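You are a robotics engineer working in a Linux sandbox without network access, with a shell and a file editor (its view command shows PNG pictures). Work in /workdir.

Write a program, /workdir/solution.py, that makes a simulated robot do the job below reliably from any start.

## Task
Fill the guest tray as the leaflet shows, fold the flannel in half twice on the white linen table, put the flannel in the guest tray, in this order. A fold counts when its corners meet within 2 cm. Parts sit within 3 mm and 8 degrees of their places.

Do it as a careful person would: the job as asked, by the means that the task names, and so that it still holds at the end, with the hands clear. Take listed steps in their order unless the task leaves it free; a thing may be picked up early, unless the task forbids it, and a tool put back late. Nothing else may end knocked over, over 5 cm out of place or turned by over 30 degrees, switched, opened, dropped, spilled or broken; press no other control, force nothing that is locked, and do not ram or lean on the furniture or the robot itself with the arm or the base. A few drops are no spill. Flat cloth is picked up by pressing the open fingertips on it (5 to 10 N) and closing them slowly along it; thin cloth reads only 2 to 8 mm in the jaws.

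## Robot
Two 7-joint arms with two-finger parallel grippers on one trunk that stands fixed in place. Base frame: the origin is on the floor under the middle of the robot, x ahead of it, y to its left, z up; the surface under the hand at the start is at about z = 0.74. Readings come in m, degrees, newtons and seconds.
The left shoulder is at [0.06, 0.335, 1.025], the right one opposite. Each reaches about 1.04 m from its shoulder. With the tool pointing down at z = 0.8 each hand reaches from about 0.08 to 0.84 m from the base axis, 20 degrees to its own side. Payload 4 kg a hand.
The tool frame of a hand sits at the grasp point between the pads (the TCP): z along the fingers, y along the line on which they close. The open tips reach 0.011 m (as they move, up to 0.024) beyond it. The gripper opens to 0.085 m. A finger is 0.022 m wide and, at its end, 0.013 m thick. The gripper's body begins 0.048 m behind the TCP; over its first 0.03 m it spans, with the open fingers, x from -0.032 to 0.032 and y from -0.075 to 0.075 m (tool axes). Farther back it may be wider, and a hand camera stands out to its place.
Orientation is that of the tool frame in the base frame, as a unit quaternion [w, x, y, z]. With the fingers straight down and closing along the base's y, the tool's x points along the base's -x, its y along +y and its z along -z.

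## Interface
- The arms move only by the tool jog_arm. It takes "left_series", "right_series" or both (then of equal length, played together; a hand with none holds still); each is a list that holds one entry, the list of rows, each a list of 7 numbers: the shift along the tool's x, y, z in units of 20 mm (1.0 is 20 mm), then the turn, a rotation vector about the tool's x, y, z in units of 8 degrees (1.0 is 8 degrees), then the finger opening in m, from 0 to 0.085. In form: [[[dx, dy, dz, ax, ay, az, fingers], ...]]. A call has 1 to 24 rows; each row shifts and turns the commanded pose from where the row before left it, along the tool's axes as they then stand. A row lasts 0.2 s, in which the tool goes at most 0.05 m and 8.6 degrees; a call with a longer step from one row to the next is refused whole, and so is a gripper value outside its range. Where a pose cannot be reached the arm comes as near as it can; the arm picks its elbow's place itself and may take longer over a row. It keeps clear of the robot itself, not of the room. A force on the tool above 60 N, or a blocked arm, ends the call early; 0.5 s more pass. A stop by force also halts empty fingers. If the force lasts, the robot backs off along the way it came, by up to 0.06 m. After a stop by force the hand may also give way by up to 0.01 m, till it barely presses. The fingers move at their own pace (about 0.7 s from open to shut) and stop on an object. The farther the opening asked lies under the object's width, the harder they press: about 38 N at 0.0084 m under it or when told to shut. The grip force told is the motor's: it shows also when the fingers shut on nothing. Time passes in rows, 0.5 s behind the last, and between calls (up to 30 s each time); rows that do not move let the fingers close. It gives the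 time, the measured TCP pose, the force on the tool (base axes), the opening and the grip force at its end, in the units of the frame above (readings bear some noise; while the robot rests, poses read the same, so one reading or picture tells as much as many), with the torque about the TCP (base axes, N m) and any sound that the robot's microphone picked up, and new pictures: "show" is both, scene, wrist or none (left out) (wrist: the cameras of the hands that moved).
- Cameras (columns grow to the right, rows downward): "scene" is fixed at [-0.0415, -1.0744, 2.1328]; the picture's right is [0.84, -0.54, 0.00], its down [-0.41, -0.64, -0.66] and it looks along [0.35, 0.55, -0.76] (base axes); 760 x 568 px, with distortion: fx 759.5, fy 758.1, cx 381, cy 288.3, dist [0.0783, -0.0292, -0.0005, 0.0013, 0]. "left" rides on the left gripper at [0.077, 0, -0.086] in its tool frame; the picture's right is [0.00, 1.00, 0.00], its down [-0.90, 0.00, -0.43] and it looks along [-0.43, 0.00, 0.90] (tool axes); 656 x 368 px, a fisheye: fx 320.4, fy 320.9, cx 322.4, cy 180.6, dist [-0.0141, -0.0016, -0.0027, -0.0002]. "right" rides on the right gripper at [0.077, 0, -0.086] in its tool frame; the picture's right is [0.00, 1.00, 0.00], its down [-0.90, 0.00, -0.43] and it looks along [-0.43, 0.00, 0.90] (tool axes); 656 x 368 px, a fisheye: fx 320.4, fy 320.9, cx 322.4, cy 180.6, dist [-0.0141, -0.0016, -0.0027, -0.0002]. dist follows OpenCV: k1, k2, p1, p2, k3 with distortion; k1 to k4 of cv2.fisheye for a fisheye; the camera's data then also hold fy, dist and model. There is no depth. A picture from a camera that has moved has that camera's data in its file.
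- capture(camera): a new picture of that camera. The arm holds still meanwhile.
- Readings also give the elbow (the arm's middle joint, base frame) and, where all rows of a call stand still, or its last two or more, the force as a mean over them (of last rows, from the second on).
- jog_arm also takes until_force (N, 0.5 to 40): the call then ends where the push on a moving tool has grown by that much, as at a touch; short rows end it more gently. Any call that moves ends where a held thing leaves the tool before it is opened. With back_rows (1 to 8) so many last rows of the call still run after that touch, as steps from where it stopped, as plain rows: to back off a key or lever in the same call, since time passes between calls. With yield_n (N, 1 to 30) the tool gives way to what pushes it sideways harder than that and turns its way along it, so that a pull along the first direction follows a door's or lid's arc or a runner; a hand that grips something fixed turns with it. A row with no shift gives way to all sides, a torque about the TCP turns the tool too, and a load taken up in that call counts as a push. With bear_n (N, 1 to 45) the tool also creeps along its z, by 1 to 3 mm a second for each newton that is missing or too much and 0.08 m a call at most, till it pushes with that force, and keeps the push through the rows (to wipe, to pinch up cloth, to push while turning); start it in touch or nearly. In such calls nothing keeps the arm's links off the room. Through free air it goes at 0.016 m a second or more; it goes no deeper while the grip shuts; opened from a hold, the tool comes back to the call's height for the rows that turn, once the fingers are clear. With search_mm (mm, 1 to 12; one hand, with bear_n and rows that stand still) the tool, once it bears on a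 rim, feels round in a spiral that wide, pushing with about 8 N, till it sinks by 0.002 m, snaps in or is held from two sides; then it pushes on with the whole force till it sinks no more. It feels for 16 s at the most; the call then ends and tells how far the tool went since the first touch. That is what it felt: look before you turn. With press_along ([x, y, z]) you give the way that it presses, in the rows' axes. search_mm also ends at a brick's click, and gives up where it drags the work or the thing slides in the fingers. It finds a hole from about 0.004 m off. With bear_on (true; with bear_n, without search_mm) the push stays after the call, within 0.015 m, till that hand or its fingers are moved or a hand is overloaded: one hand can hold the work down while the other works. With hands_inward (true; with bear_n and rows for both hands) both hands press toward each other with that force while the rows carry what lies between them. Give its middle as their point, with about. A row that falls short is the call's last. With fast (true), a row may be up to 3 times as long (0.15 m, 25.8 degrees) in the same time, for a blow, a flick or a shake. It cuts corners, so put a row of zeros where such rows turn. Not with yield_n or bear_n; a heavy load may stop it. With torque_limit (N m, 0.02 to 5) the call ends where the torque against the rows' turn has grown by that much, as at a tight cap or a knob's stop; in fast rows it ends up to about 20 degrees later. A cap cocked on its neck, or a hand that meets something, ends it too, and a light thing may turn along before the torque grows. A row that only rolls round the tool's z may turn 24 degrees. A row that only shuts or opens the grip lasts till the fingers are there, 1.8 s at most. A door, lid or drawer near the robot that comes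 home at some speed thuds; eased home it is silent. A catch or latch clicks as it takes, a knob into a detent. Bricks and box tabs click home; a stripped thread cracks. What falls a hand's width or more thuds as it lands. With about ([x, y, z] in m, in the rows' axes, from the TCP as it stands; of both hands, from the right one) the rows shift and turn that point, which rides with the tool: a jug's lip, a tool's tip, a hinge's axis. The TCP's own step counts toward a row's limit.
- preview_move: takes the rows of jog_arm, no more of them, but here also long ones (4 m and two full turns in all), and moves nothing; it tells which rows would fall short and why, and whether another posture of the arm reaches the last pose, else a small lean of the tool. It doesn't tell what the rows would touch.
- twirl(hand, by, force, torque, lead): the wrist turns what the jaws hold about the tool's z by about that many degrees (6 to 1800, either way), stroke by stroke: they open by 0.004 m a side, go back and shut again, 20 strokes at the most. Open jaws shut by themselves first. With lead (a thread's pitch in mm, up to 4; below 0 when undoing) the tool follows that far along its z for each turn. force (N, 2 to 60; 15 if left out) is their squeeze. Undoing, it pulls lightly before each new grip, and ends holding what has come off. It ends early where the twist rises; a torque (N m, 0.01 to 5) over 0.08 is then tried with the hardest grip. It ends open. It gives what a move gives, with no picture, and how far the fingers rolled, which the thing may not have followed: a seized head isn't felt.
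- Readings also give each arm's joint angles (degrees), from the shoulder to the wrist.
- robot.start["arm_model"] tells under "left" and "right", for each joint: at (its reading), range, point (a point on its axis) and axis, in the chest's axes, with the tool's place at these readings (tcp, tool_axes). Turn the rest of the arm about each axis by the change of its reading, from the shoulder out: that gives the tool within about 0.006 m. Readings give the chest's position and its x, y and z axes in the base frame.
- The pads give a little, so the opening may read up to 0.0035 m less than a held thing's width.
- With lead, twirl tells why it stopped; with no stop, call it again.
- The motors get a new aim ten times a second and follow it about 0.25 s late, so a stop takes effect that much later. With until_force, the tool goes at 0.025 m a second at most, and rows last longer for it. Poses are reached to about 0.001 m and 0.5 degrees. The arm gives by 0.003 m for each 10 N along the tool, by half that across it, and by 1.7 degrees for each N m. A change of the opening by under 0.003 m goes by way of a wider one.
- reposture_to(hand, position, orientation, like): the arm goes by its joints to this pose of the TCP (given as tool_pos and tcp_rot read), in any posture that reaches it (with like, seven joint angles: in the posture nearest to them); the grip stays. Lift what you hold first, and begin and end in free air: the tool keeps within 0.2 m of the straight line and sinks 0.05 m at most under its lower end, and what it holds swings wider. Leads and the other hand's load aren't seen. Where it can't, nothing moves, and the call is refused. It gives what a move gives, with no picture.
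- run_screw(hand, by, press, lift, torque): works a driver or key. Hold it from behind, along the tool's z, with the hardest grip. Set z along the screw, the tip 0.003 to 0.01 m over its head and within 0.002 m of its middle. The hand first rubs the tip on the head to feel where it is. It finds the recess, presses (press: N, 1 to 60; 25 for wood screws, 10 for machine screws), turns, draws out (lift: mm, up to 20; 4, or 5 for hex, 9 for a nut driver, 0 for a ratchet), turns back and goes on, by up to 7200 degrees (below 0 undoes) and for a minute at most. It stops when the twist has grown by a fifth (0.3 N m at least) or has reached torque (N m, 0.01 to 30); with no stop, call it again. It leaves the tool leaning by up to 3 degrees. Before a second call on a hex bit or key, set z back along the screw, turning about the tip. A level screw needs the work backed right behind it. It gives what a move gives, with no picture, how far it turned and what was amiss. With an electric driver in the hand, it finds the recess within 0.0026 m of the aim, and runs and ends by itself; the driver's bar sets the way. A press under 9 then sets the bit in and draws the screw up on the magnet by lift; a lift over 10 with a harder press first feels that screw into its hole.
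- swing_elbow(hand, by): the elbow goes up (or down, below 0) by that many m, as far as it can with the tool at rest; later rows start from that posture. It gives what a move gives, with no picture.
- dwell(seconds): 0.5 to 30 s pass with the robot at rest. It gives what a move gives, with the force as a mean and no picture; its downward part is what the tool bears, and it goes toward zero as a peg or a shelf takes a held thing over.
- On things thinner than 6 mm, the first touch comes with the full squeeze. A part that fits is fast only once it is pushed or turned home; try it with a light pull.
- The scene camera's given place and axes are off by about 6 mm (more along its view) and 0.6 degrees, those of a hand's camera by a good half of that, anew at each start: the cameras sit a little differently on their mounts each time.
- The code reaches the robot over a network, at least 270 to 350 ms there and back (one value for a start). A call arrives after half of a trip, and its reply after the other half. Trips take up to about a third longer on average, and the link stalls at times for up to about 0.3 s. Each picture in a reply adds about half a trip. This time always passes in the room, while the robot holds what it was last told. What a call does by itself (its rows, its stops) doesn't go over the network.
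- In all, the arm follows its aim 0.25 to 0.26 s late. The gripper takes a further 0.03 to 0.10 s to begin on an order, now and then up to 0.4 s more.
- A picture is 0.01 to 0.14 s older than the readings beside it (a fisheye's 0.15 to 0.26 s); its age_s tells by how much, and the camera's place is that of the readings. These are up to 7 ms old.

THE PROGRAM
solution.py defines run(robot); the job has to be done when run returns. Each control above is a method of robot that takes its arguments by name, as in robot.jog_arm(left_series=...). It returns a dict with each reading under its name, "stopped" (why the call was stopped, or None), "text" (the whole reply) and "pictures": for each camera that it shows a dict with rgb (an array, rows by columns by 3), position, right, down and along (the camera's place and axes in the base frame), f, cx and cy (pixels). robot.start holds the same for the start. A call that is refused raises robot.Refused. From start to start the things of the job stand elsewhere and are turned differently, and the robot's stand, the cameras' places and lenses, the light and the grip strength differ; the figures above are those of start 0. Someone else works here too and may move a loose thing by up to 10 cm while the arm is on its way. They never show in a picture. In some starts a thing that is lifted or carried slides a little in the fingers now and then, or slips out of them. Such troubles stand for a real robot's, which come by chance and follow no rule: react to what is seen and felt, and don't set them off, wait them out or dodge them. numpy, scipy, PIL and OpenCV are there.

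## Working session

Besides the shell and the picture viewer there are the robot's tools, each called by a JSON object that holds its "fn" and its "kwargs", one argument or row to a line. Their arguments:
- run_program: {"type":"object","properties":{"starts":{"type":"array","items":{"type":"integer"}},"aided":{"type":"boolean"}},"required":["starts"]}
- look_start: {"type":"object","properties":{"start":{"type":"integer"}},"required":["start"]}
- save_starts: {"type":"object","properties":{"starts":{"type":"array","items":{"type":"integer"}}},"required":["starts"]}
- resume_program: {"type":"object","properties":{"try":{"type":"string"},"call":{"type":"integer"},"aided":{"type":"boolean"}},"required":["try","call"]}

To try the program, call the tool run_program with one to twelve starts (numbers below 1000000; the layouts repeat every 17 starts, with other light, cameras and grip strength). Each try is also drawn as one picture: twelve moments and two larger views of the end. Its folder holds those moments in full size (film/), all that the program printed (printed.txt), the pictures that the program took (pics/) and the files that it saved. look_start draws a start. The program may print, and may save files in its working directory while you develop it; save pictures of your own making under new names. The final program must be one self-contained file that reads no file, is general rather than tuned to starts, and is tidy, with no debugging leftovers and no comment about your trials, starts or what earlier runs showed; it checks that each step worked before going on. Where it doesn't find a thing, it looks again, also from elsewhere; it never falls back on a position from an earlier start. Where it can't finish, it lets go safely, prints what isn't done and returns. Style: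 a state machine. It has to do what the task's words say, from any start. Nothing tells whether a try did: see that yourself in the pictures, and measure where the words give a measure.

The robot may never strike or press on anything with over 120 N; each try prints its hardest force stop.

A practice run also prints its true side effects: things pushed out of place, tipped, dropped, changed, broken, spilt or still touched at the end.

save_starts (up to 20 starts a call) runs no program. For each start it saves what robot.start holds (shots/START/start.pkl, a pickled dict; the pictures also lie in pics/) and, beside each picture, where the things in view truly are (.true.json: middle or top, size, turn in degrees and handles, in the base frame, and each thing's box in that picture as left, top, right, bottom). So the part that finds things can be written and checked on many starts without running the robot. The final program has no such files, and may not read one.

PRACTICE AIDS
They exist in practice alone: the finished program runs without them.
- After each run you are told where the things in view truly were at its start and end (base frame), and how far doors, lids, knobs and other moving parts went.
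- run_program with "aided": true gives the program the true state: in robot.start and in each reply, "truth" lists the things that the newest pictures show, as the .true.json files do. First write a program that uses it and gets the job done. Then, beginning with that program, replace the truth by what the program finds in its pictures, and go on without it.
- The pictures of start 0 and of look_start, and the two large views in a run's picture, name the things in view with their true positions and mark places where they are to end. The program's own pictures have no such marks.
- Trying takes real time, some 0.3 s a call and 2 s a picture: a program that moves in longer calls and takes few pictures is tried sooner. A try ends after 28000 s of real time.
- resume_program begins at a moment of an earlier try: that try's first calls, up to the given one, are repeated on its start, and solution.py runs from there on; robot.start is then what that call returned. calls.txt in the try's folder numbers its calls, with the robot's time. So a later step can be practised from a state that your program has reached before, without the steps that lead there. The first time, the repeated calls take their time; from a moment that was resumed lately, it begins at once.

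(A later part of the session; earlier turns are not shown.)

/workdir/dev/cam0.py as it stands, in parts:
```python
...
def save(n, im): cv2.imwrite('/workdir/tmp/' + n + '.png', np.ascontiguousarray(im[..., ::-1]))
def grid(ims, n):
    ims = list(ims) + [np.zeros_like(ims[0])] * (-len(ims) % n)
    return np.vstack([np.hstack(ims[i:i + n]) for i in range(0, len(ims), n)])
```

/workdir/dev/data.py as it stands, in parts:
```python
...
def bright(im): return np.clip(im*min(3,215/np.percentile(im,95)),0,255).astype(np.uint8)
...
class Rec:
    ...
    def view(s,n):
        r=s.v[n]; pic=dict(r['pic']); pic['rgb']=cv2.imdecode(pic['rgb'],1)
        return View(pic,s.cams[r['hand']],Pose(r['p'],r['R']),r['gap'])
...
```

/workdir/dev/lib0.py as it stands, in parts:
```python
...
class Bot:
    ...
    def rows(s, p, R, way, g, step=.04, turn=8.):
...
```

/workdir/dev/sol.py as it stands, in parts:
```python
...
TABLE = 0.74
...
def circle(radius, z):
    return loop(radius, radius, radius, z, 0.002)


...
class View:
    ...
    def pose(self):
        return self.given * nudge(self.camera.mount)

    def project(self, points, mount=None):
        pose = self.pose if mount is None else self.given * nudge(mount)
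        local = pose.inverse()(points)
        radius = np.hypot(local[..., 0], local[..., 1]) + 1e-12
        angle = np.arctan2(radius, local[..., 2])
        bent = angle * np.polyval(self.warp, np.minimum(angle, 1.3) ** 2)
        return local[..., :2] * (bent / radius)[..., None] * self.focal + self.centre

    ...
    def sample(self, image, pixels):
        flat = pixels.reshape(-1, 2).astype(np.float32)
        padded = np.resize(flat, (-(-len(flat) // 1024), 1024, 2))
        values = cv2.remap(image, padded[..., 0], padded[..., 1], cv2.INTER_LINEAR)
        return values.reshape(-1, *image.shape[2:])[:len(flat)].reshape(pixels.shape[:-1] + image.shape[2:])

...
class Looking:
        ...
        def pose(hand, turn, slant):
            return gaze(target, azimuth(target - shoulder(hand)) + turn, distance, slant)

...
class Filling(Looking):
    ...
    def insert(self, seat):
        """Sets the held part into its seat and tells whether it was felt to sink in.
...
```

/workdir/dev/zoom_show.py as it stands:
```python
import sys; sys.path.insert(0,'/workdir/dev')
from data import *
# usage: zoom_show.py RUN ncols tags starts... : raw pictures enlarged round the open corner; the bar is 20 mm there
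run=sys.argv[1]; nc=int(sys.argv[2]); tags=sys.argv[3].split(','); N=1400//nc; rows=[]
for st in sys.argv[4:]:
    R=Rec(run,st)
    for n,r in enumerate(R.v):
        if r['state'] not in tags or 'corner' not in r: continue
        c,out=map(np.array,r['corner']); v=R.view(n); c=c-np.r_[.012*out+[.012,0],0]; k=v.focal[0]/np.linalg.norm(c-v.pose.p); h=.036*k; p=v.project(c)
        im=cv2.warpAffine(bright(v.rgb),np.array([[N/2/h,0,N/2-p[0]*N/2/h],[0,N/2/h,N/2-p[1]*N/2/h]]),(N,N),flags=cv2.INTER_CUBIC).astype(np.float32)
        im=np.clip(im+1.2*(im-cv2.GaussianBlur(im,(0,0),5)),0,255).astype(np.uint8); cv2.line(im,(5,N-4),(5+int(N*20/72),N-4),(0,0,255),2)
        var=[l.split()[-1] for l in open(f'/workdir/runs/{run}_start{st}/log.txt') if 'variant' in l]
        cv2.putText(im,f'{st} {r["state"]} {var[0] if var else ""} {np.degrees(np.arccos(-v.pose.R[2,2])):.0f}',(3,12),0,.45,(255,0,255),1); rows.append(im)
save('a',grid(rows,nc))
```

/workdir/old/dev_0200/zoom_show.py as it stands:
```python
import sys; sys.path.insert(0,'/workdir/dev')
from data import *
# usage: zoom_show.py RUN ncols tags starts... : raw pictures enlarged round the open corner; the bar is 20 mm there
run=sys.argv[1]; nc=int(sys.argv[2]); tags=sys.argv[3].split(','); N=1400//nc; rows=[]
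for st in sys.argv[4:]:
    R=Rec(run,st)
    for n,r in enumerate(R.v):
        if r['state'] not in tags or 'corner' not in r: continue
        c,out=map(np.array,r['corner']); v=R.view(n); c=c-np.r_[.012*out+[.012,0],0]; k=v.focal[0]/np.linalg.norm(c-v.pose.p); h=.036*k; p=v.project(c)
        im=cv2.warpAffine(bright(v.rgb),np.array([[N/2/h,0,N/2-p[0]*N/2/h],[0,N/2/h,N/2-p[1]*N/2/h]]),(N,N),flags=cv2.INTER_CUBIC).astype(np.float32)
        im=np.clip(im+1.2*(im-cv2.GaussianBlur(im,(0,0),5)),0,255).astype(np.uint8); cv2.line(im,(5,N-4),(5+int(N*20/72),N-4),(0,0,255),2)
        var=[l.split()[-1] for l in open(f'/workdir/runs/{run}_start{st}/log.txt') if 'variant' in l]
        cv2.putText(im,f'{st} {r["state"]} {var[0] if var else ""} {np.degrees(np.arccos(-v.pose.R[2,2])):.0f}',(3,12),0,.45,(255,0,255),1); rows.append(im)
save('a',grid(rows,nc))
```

View /workdir/tmp/a.png

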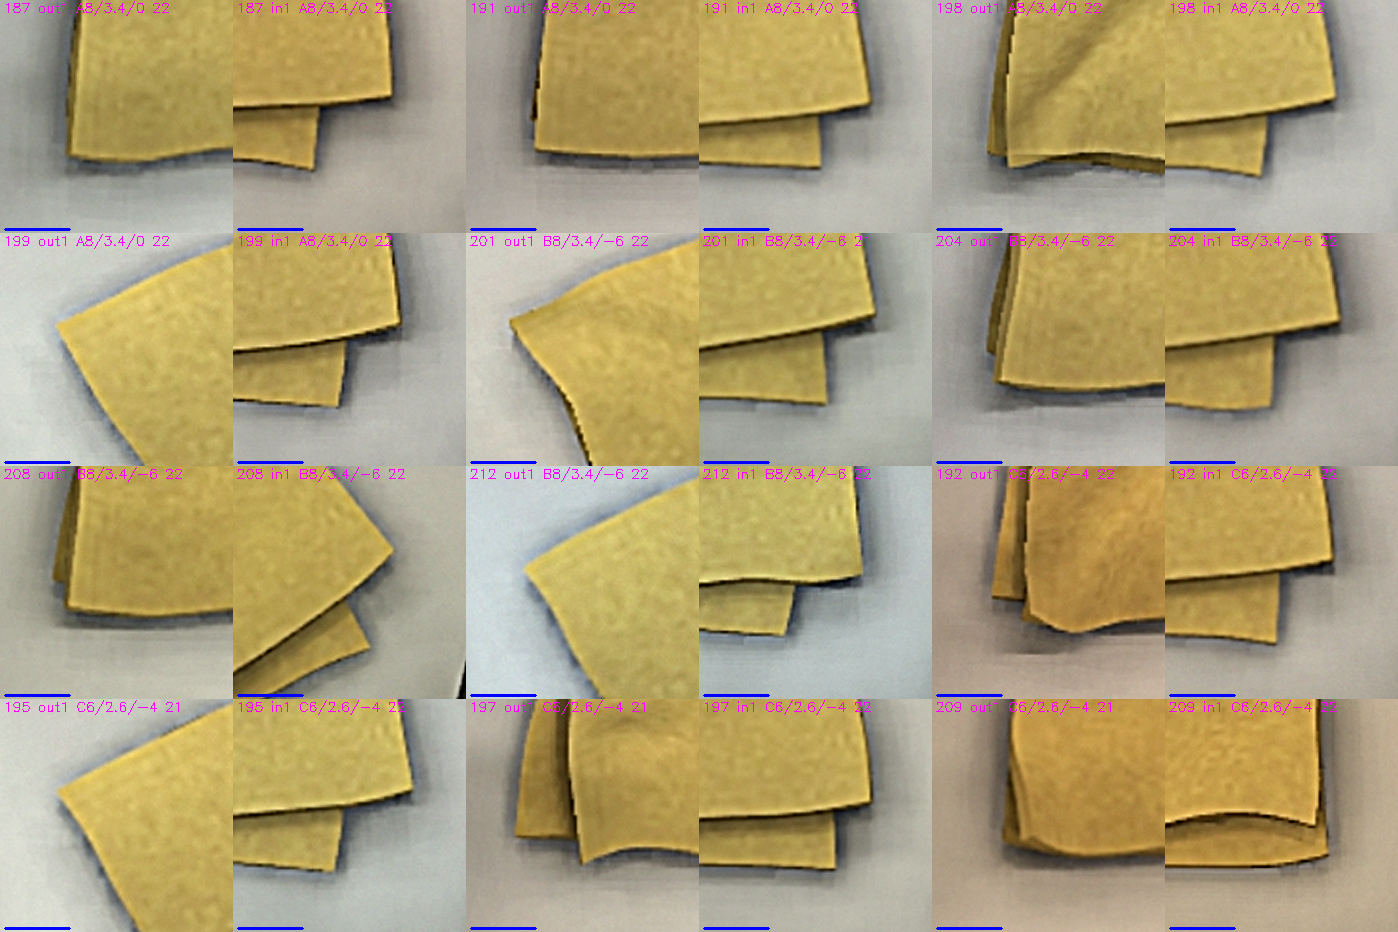

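```bash
cd /workdir && cat dev/fold1_show.py; S=$(awk '{print $1}' tmp/o.txt); for s in $S; do echo $s $(grep -h " quad 0" runs/060_start$s/log.txt | tail -1| cut -c8-75) $(grep -h "pinch" runs/060_start$s/log.txt | tail -6 | head -2 | cut -c15-70); done;  python3 dev/fold1_show.py 060 3 $S
```

```text
import sys; sys.path.insert(0,'/workdir/dev')
from data import *
# usage: fold1_show.py RUN ncols starts... : strip after fold 1 with the flat outline before it; outer end to the left
N=360; H=.17; rows=[]; run=sys.argv[1]; nc=int(sys.argv[2])
for st in sys.argv[3:]:
    R=Rec(run,st); flat=None
    for n,r in enumerate(R.v):
        if r['state']!='assess' or r['hand']!='left' or r['folds']==2 or n+1>=len(R.v): continue
        S=R.scene(n); vs=[R.view(n),R.view(n+1)]
        if not S.find_flannel(vs,LAYER*(1+r['folds'])): continue
        if r['folds']==0: flat=S.flannel; continue
        if flat is None: continue
        if n+2<len(R.v) and R.v[n+2]['state']=='assess' and R.v[n+2]['folds']==1: continue
        t=S.flannel.mean(0); side=np.sign(t[1]-r['tray'][0][1]); M=N*6//10
        A,B=np.meshgrid((M/2-np.arange(M))*2*H/N,(N/2-np.arange(N))*2*H/N,indexing='ij'); P=np.dstack([t[0]+A,t[1]+side*B,np.full_like(A,TABLE+.0066)])
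        v=max(vs,key=lambda v:v.sees(v.project(P)).mean()); im=v.sample(bright(v.rgb),v.project(P))
        im=im.astype(np.float32); im=np.clip(im+1.5*(im-cv2.GaussianBlur(im,(0,0),3)),0,255).astype(np.uint8)
        for p in flat[::4]: cv2.circle(im,(int(N/2-side*(p[1]-t[1])/2/H*N),int(M/2-(p[0]-t[0])/2/H*N)),1,(255,0,0),-1)
        cv2.line(im,(5,M-4),(5+int(.01/H*N),M-4),(0,0,255),2)
        cv2.putText(im,f'{st} {"L" if side>0 else "R"}',(3,12),0,.45,(255,0,255),1); rows.append(im); flat=None
save('a',grid(rows,nc))
187 quad 0 [534.4 294.6] [263.0 270.7 261.6 265.2] yaw -0.1 blunt 0 ra left gap 8.6 tip [558.0 298.7 747.2] left gap 4.1 tip [436.9 408.1 743.9]
191 quad 0 [614.1 210.6] [263.9 263.6 257.3 263.2] yaw -3.1 blunt 0 ra left gap 3.7 tip [573.9 224.5 746.8] left gap 4.1 tip [524.3 329.2 744.7]
198 quad 0 [587.4 184.8] [265.4 269.6 263.5 264.9] yaw -0.4 blunt 0 ra left gap 6.7 tip [513.7 287.4 745.2] left gap 4.1 tip [489.4 299.3 743.3]
199 quad 0 [531.1 267.3] [264.9 263.9 256.4 266.0] yaw 0.7 blunt 0 rag left gap 6.5 tip [555.8 392.2 747.8] left gap 4.2 tip [430.2 380.1 744.8]
201 quad 0 [533.3 245.1] [265.3 261.8 254.6 268.6] yaw -0.1 blunt 0 ra left gap 4.1 tip [567.7 387.1 744.8] left gap 3.6 tip [434.2 360.4 744.5]
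204 quad 0 [533.4 292.5] [261.8 267.2 260.6 266.3] yaw -1.1 blunt 0 ra left gap 7.5 tip [555.9 300.5 747.0] left gap 4.9 tip [440.0 406.8 743.6]
208 quad 0 [618.2 196.5] [262.5 265.8 257.4 261.5] yaw 1.2 blunt 0 rag left gap 8.1 tip [572.0 225.0 747.6] left gap 4.4 tip [520.0 308.2 744.5]
212 quad 0 [531.6 210.4] [263.9 266.3 262.5 264.9] yaw 0.2 blunt 0 rag left gap 6.8 tip [439.8 176.4 748.5] left gap 4.1 tip [433.2 323.6 744.7]
192 quad 0 [580.3 255.6] [266.4 266.9 260.5 264.3] yaw 0.1 blunt 0 rag left gap 7.5 tip [553.1 312.0 745.2] left gap 6.5 tip [482.0 369.9 742.8]
195 quad 0 [529.6 212.5] [264.5 265.4 258.8 267.1] yaw -0.2 blunt 0 ra left gap 3.6 tip [439.5 173.0 747.9] left gap 4.4 tip [432.2 327.5 745.0]
197 quad 0 [559.8 263.7] [261.9 262.3 260.3 263.9] yaw -1.7 blunt 0 ra left gap 6.3 tip [559.4 400.2 746.6] left gap 3.4 tip [465.9 380.2 743.9]
209 quad 0 [580.7 233.5] [264.9 265.2 262.2 261.5] yaw 2.2 blunt 0 rag left gap 4.6 tip [486.4 355.0 745.8] left gap 4.4 tip [477.4 343.7 743.4]
```

View /workdir/tmp/a.png

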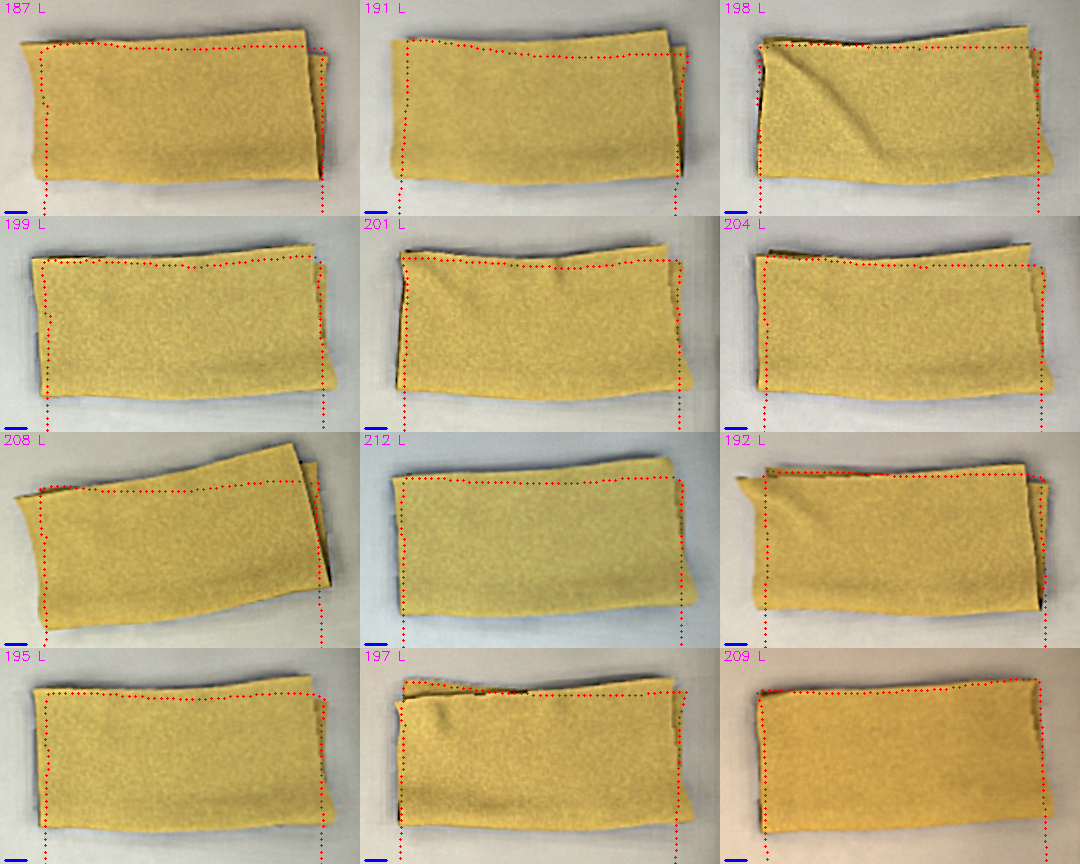

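```bash
cd /workdir && ls -d runs/058* | sed 's/.*start//' | tr '\n' ' '; grep -h "SHEAR\|TWIST\|HEM_LOSS\|variant" runs/058_start*/solution.py | sort | uniq -c | sort -rn | head -12; for d in runs/058*; do echo $d $(grep -h variant $d/log.txt); done; python3 dev/fold1_show.py 058 4 $(ls -d runs/058* | sed 's/.*start//'); cp tmp/a.png tmp/b.png; python3 dev/fold1_show.py 059 4 $(ls -d runs/059* | sed 's/.*start//')
```

```text
146 147 148 150 153 157 158 161 163 164 165 167      12 SHEAR, TWIST = 0.004, 1.0
     12 HEM_LOSS = 0.059
     12 # the first fold lays its hem SHEAR away from the tray, and turned by TWIST degrees in the same sense.
     12     with open('/workdir/tmp/variant.txt', 'r+') as f:
     12     n = counter(); L('variant', 'H%d' % (n % 2)); job.survey()
     12     global SHEAR, TWIST
     12     SHEAR, TWIST = [(.004, 1), (.008, 2)][n % 2]
     12         way = (far_left + far_right - near_left - near_right) / 2 - HEM_LOSS * ahead + side * SHEAR * leftward(ahead)
     12         inward = azimuth(ahead) + side * TWIST
runs/058_start146 0.0 variant H0
runs/058_start147 0.0 variant H1
runs/058_start148 0.0 variant H0
runs/058_start150 0.0 variant H1
runs/058_start153 0.0 variant H0
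runs/058_start157 0.0 variant H1
runs/058_start158 0.0 variant H1
runs/058_start161 0.0 variant H1
runs/058_start163 0.0 variant H1
runs/058_start164 0.0 variant H0
runs/058_start165 0.0 variant H0
runs/058_start167 0.0 variant H0
```

View /workdir/tmp/b.png

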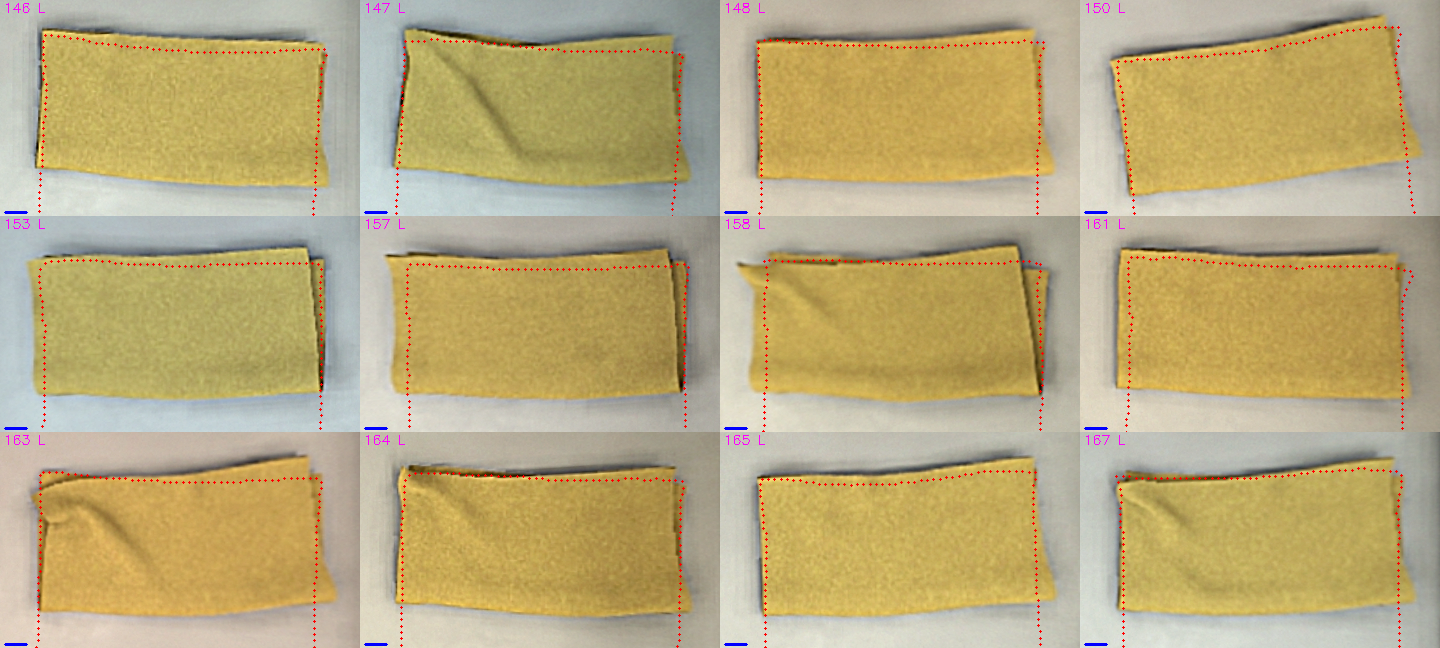

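View /workdir/tmp/a.png

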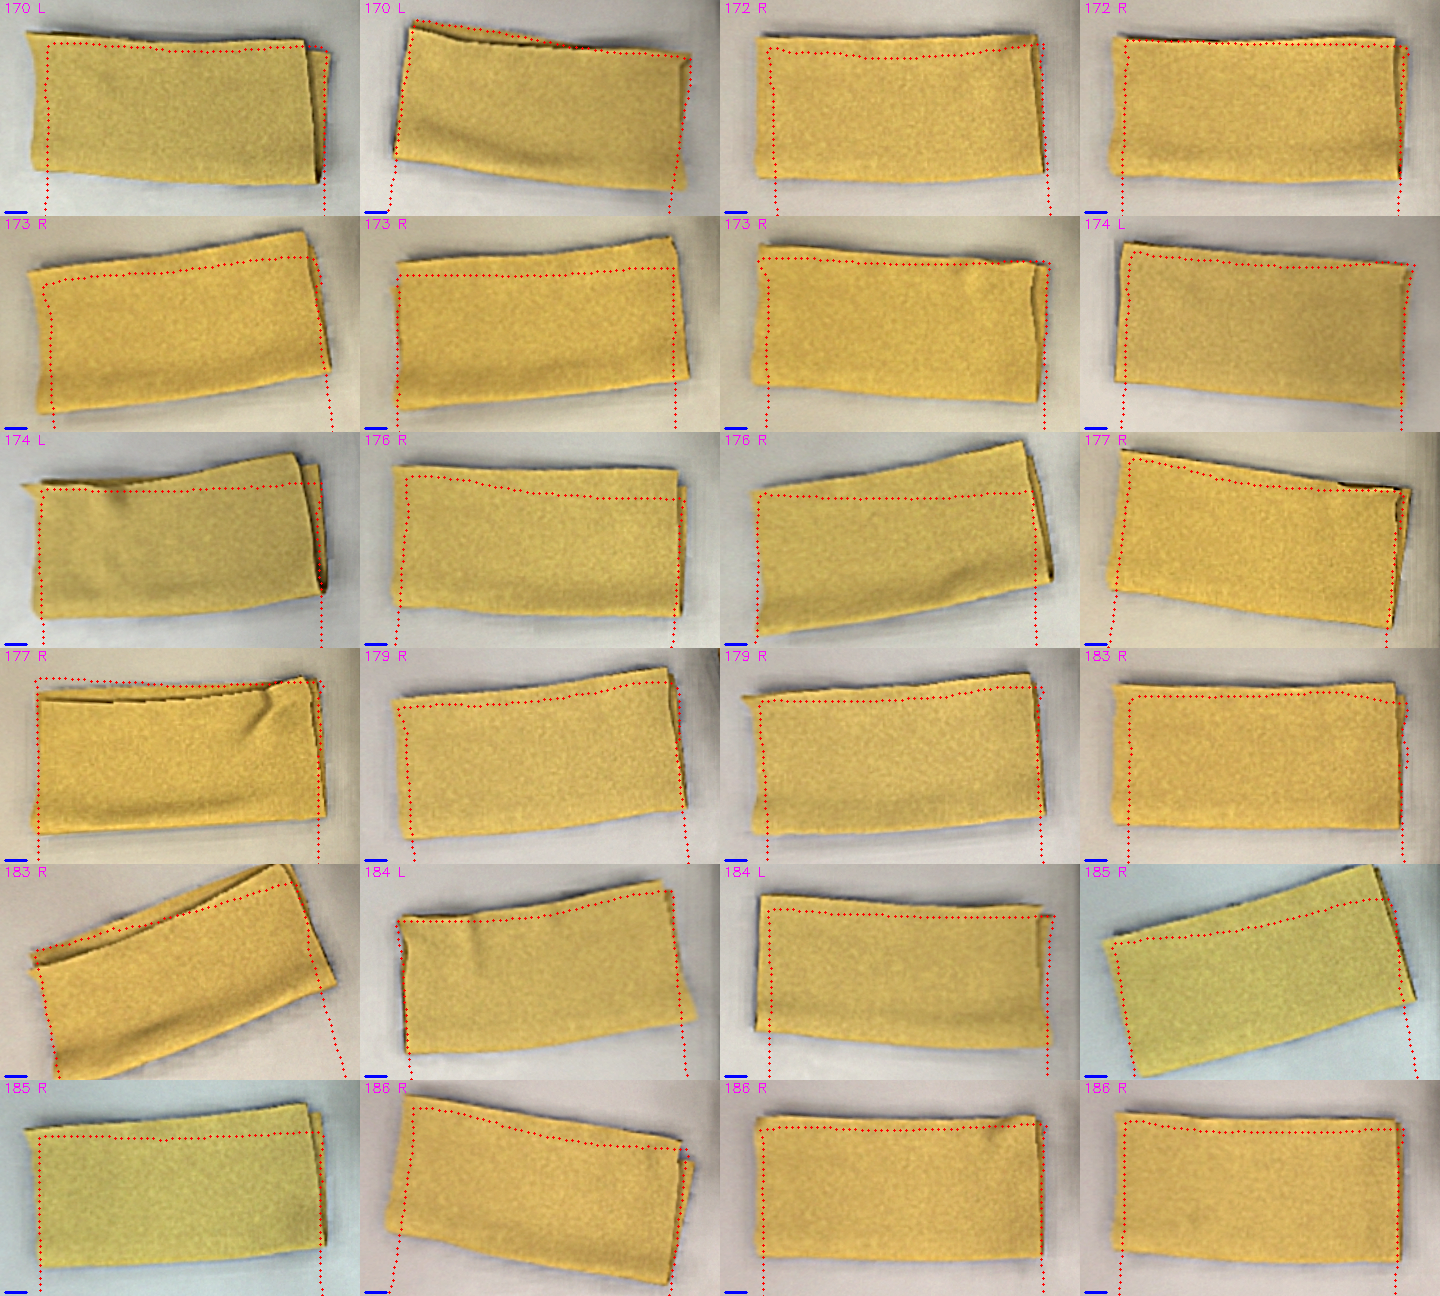

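```bash
cd /workdir && S=$(awk '{print $1}' tmp/o.txt); python3 dev/zoom_show.py 060 6 table,far,tray $S
```

```text
(no output)
```

View /workdir/tmp/a.png

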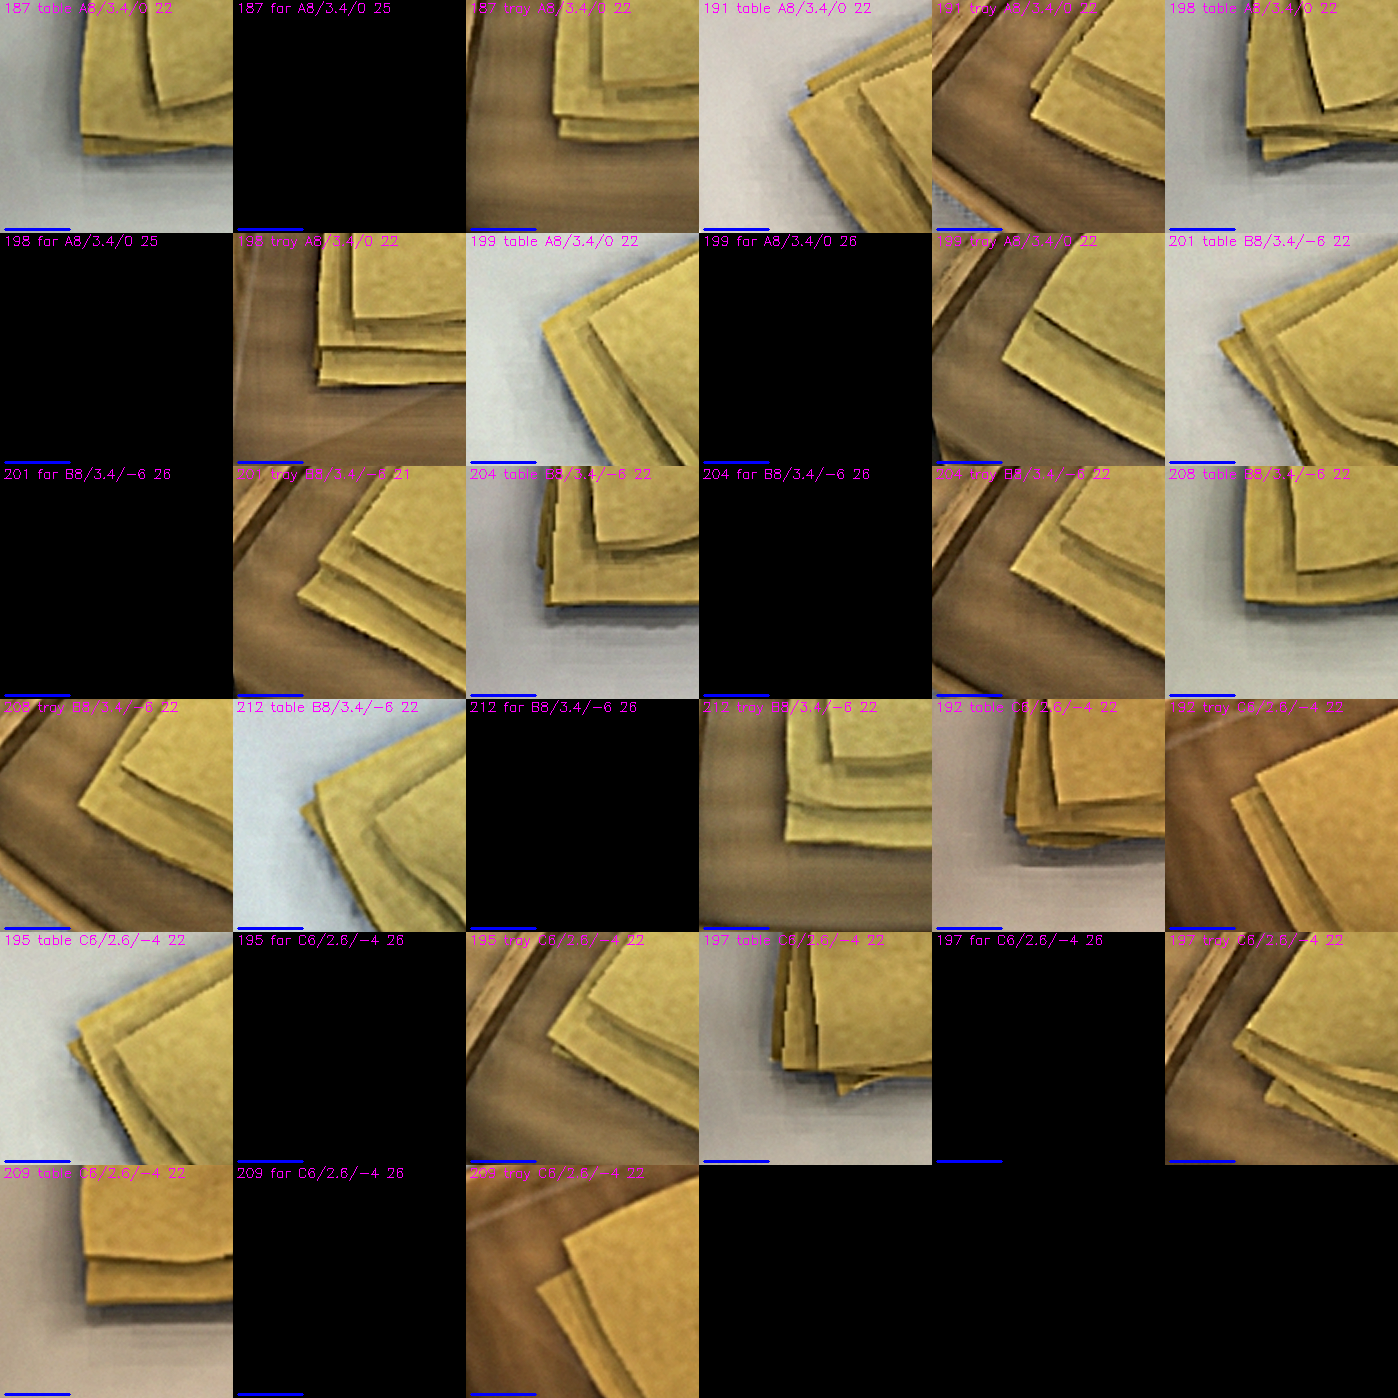

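```bash
cd /workdir && S=$(awk '{print $1}' tmp/o.txt); python3 dev/peek_show.py 060 6 out1,in1 $S
```

```text
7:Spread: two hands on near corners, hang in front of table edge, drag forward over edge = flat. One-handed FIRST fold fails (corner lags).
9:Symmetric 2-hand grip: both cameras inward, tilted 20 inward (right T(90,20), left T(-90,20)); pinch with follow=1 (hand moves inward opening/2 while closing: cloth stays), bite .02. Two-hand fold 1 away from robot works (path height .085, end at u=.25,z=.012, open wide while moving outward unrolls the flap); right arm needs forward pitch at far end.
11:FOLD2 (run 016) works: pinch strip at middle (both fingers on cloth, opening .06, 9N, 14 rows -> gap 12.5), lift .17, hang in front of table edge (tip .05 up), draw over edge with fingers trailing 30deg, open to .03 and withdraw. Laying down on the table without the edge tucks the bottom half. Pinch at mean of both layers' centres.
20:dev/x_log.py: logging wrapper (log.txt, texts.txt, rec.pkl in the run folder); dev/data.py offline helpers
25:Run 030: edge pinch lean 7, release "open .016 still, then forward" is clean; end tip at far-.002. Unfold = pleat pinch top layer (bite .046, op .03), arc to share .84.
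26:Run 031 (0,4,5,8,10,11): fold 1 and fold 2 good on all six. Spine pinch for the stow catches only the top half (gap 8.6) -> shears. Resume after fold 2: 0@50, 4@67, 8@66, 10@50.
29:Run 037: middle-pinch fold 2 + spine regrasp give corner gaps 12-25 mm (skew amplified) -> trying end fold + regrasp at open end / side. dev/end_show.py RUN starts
30:Run 038: one-handed END fold shears the strip's layers (25 mm) - bad.
```

View /workdir/tmp/a.png

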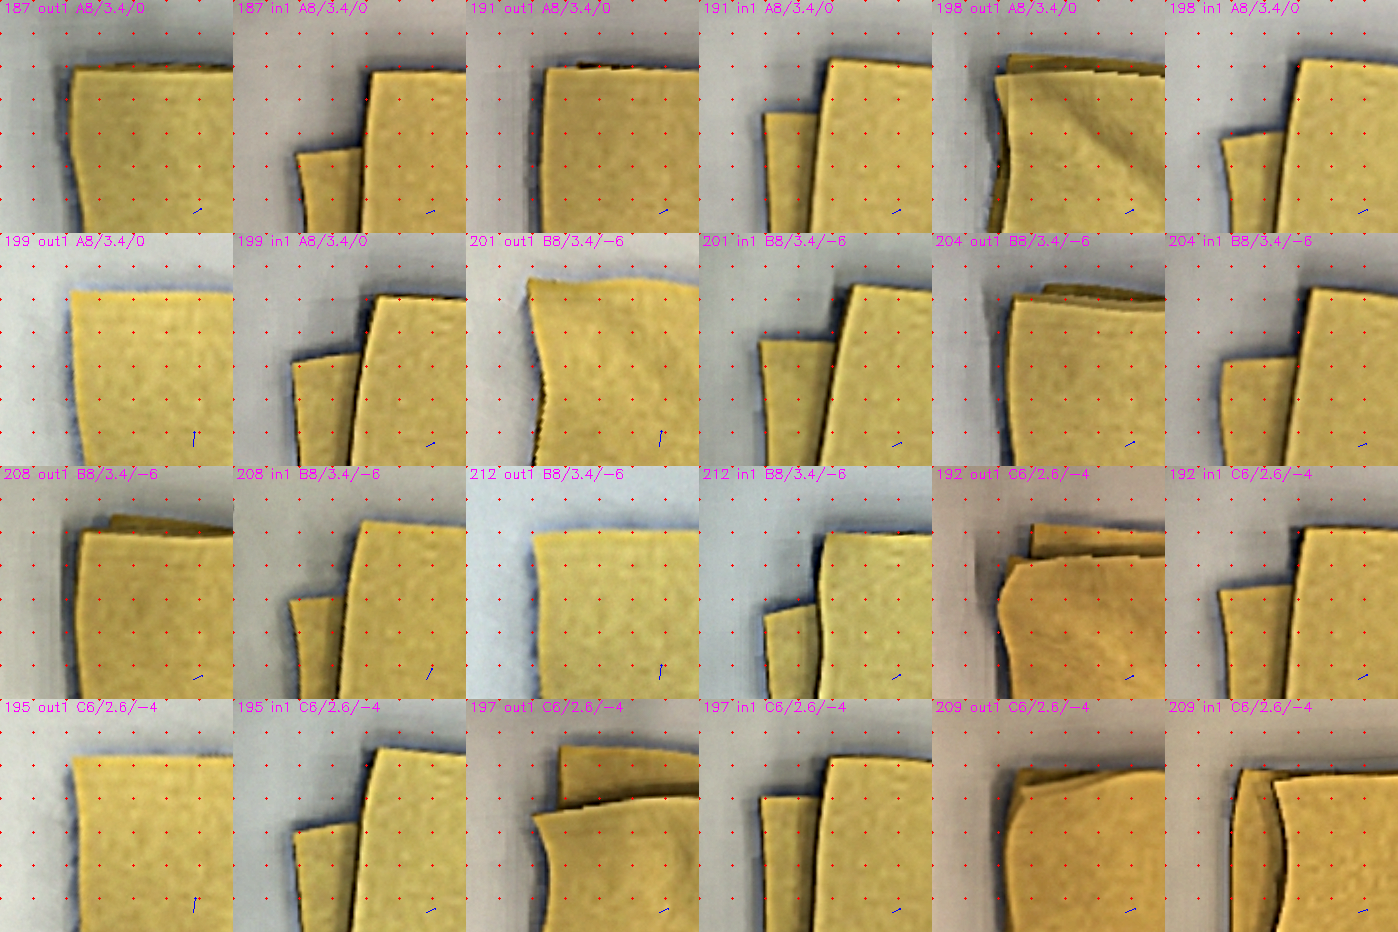

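```bash
cd /workdir && cat > dev/multi_show.py <<'E'
import sys; sys.path.insert(0,'/workdir/dev')
from data import *
# usage: multi_show.py RUN starts... : the strip's far corners in each view, rectified at 6.6 mm, world axes (up = +x, left = +y)
run=sys.argv[1]; N=233; H=.035; rows=[]
for st in sys.argv[2:]:
    R=Rec(run,st)
    for tag in ('out1','in1'):
        n=[i for i,r in enumerate(R.v) if r['state']==tag][0]; c=np.array(R.v[n]['corner'][0]); c[2]=TABLE+.0066
        ns=[i for i in range(n) if R.v[i]['state']=='assess'][-2:]+[n]
        for k in ns:
            v=R.view(k); a=np.linspace(H,-H,N); A,B=np.meshgrid(a,a,indexing='ij'); P=c+np.dstack([A-.01,B,0*A])
            im=v.sample(bright(v.rgb),v.project(P))
            for g in np.arange(0,N,N/7):
                for q in np.arange(0,N,N/7): cv2.circle(im,(int(g),int(q)),1,(255,0,0),-1)
            d=(c[:2]-v.pose.p[:2])/(v.pose.p[2]-c[2])*.01
            cv2.arrowedLine(im,(N//2,N-40),(int(N//2-d[1]*N/2/H),int(N-40-d[0]*N/2/H)),(0,0,255),1)
            cv2.putText(im,f'{st} {tag} {R.v[k]["hand"]} y{c[1]*1e3:.0f}',(3,12),0,.45,(255,0,255),1); rows.append(im)
save('a',grid(rows,6))
E
python3 dev/multi_show.py 060 204 187 208 209
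```

```text
(no output)
```

View /workdir/tmp/a.png

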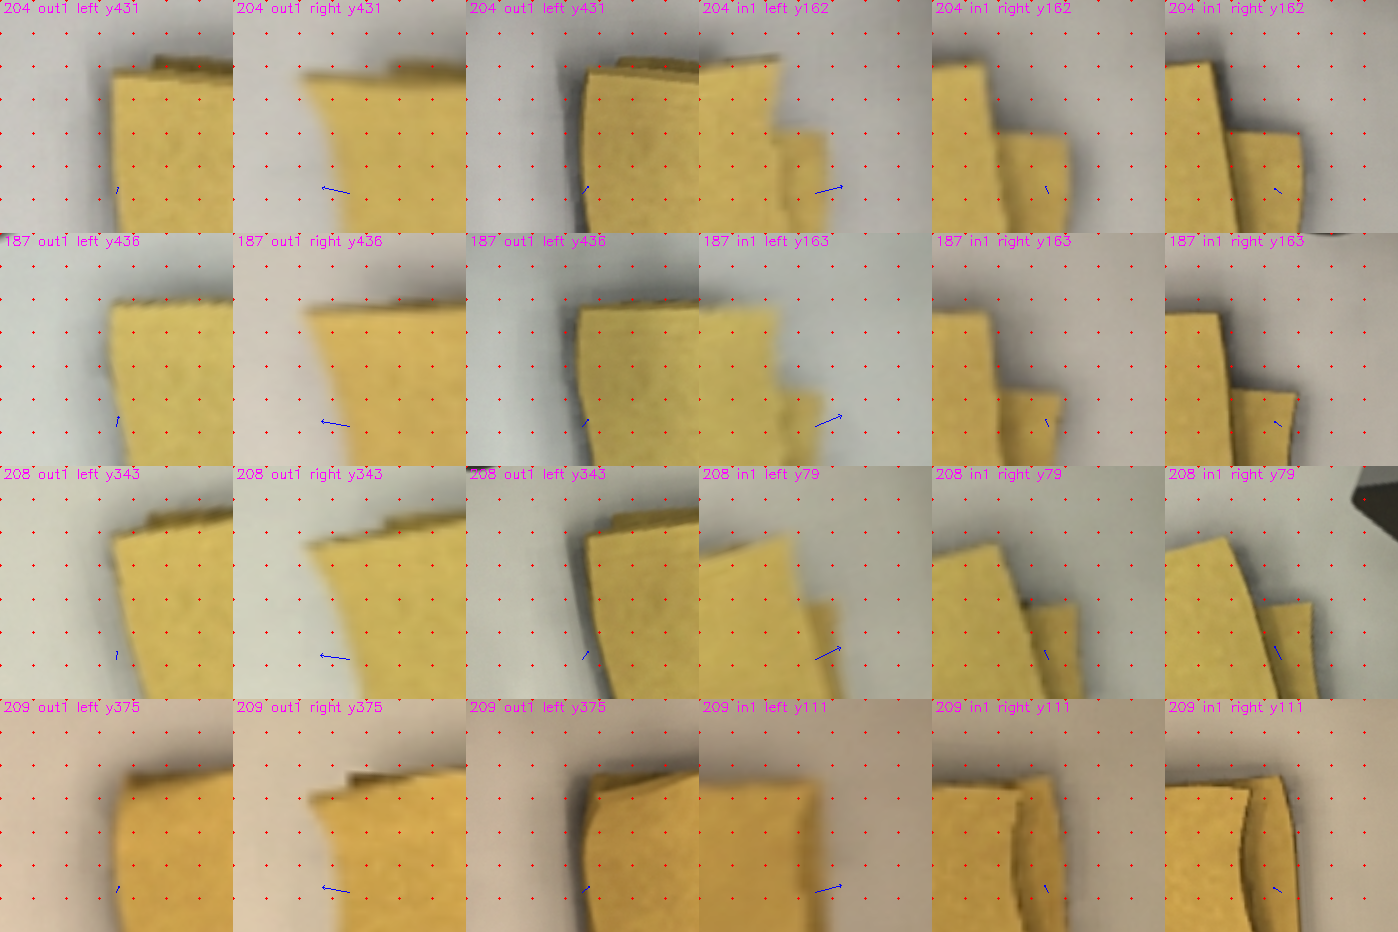

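```bash
cd /workdir && python3 dev/zoom_show.py 059 5 lowtray1,lowtray2 170 172 173 174 176 177 179 183 184 185 186
```

```text
(no output)
```

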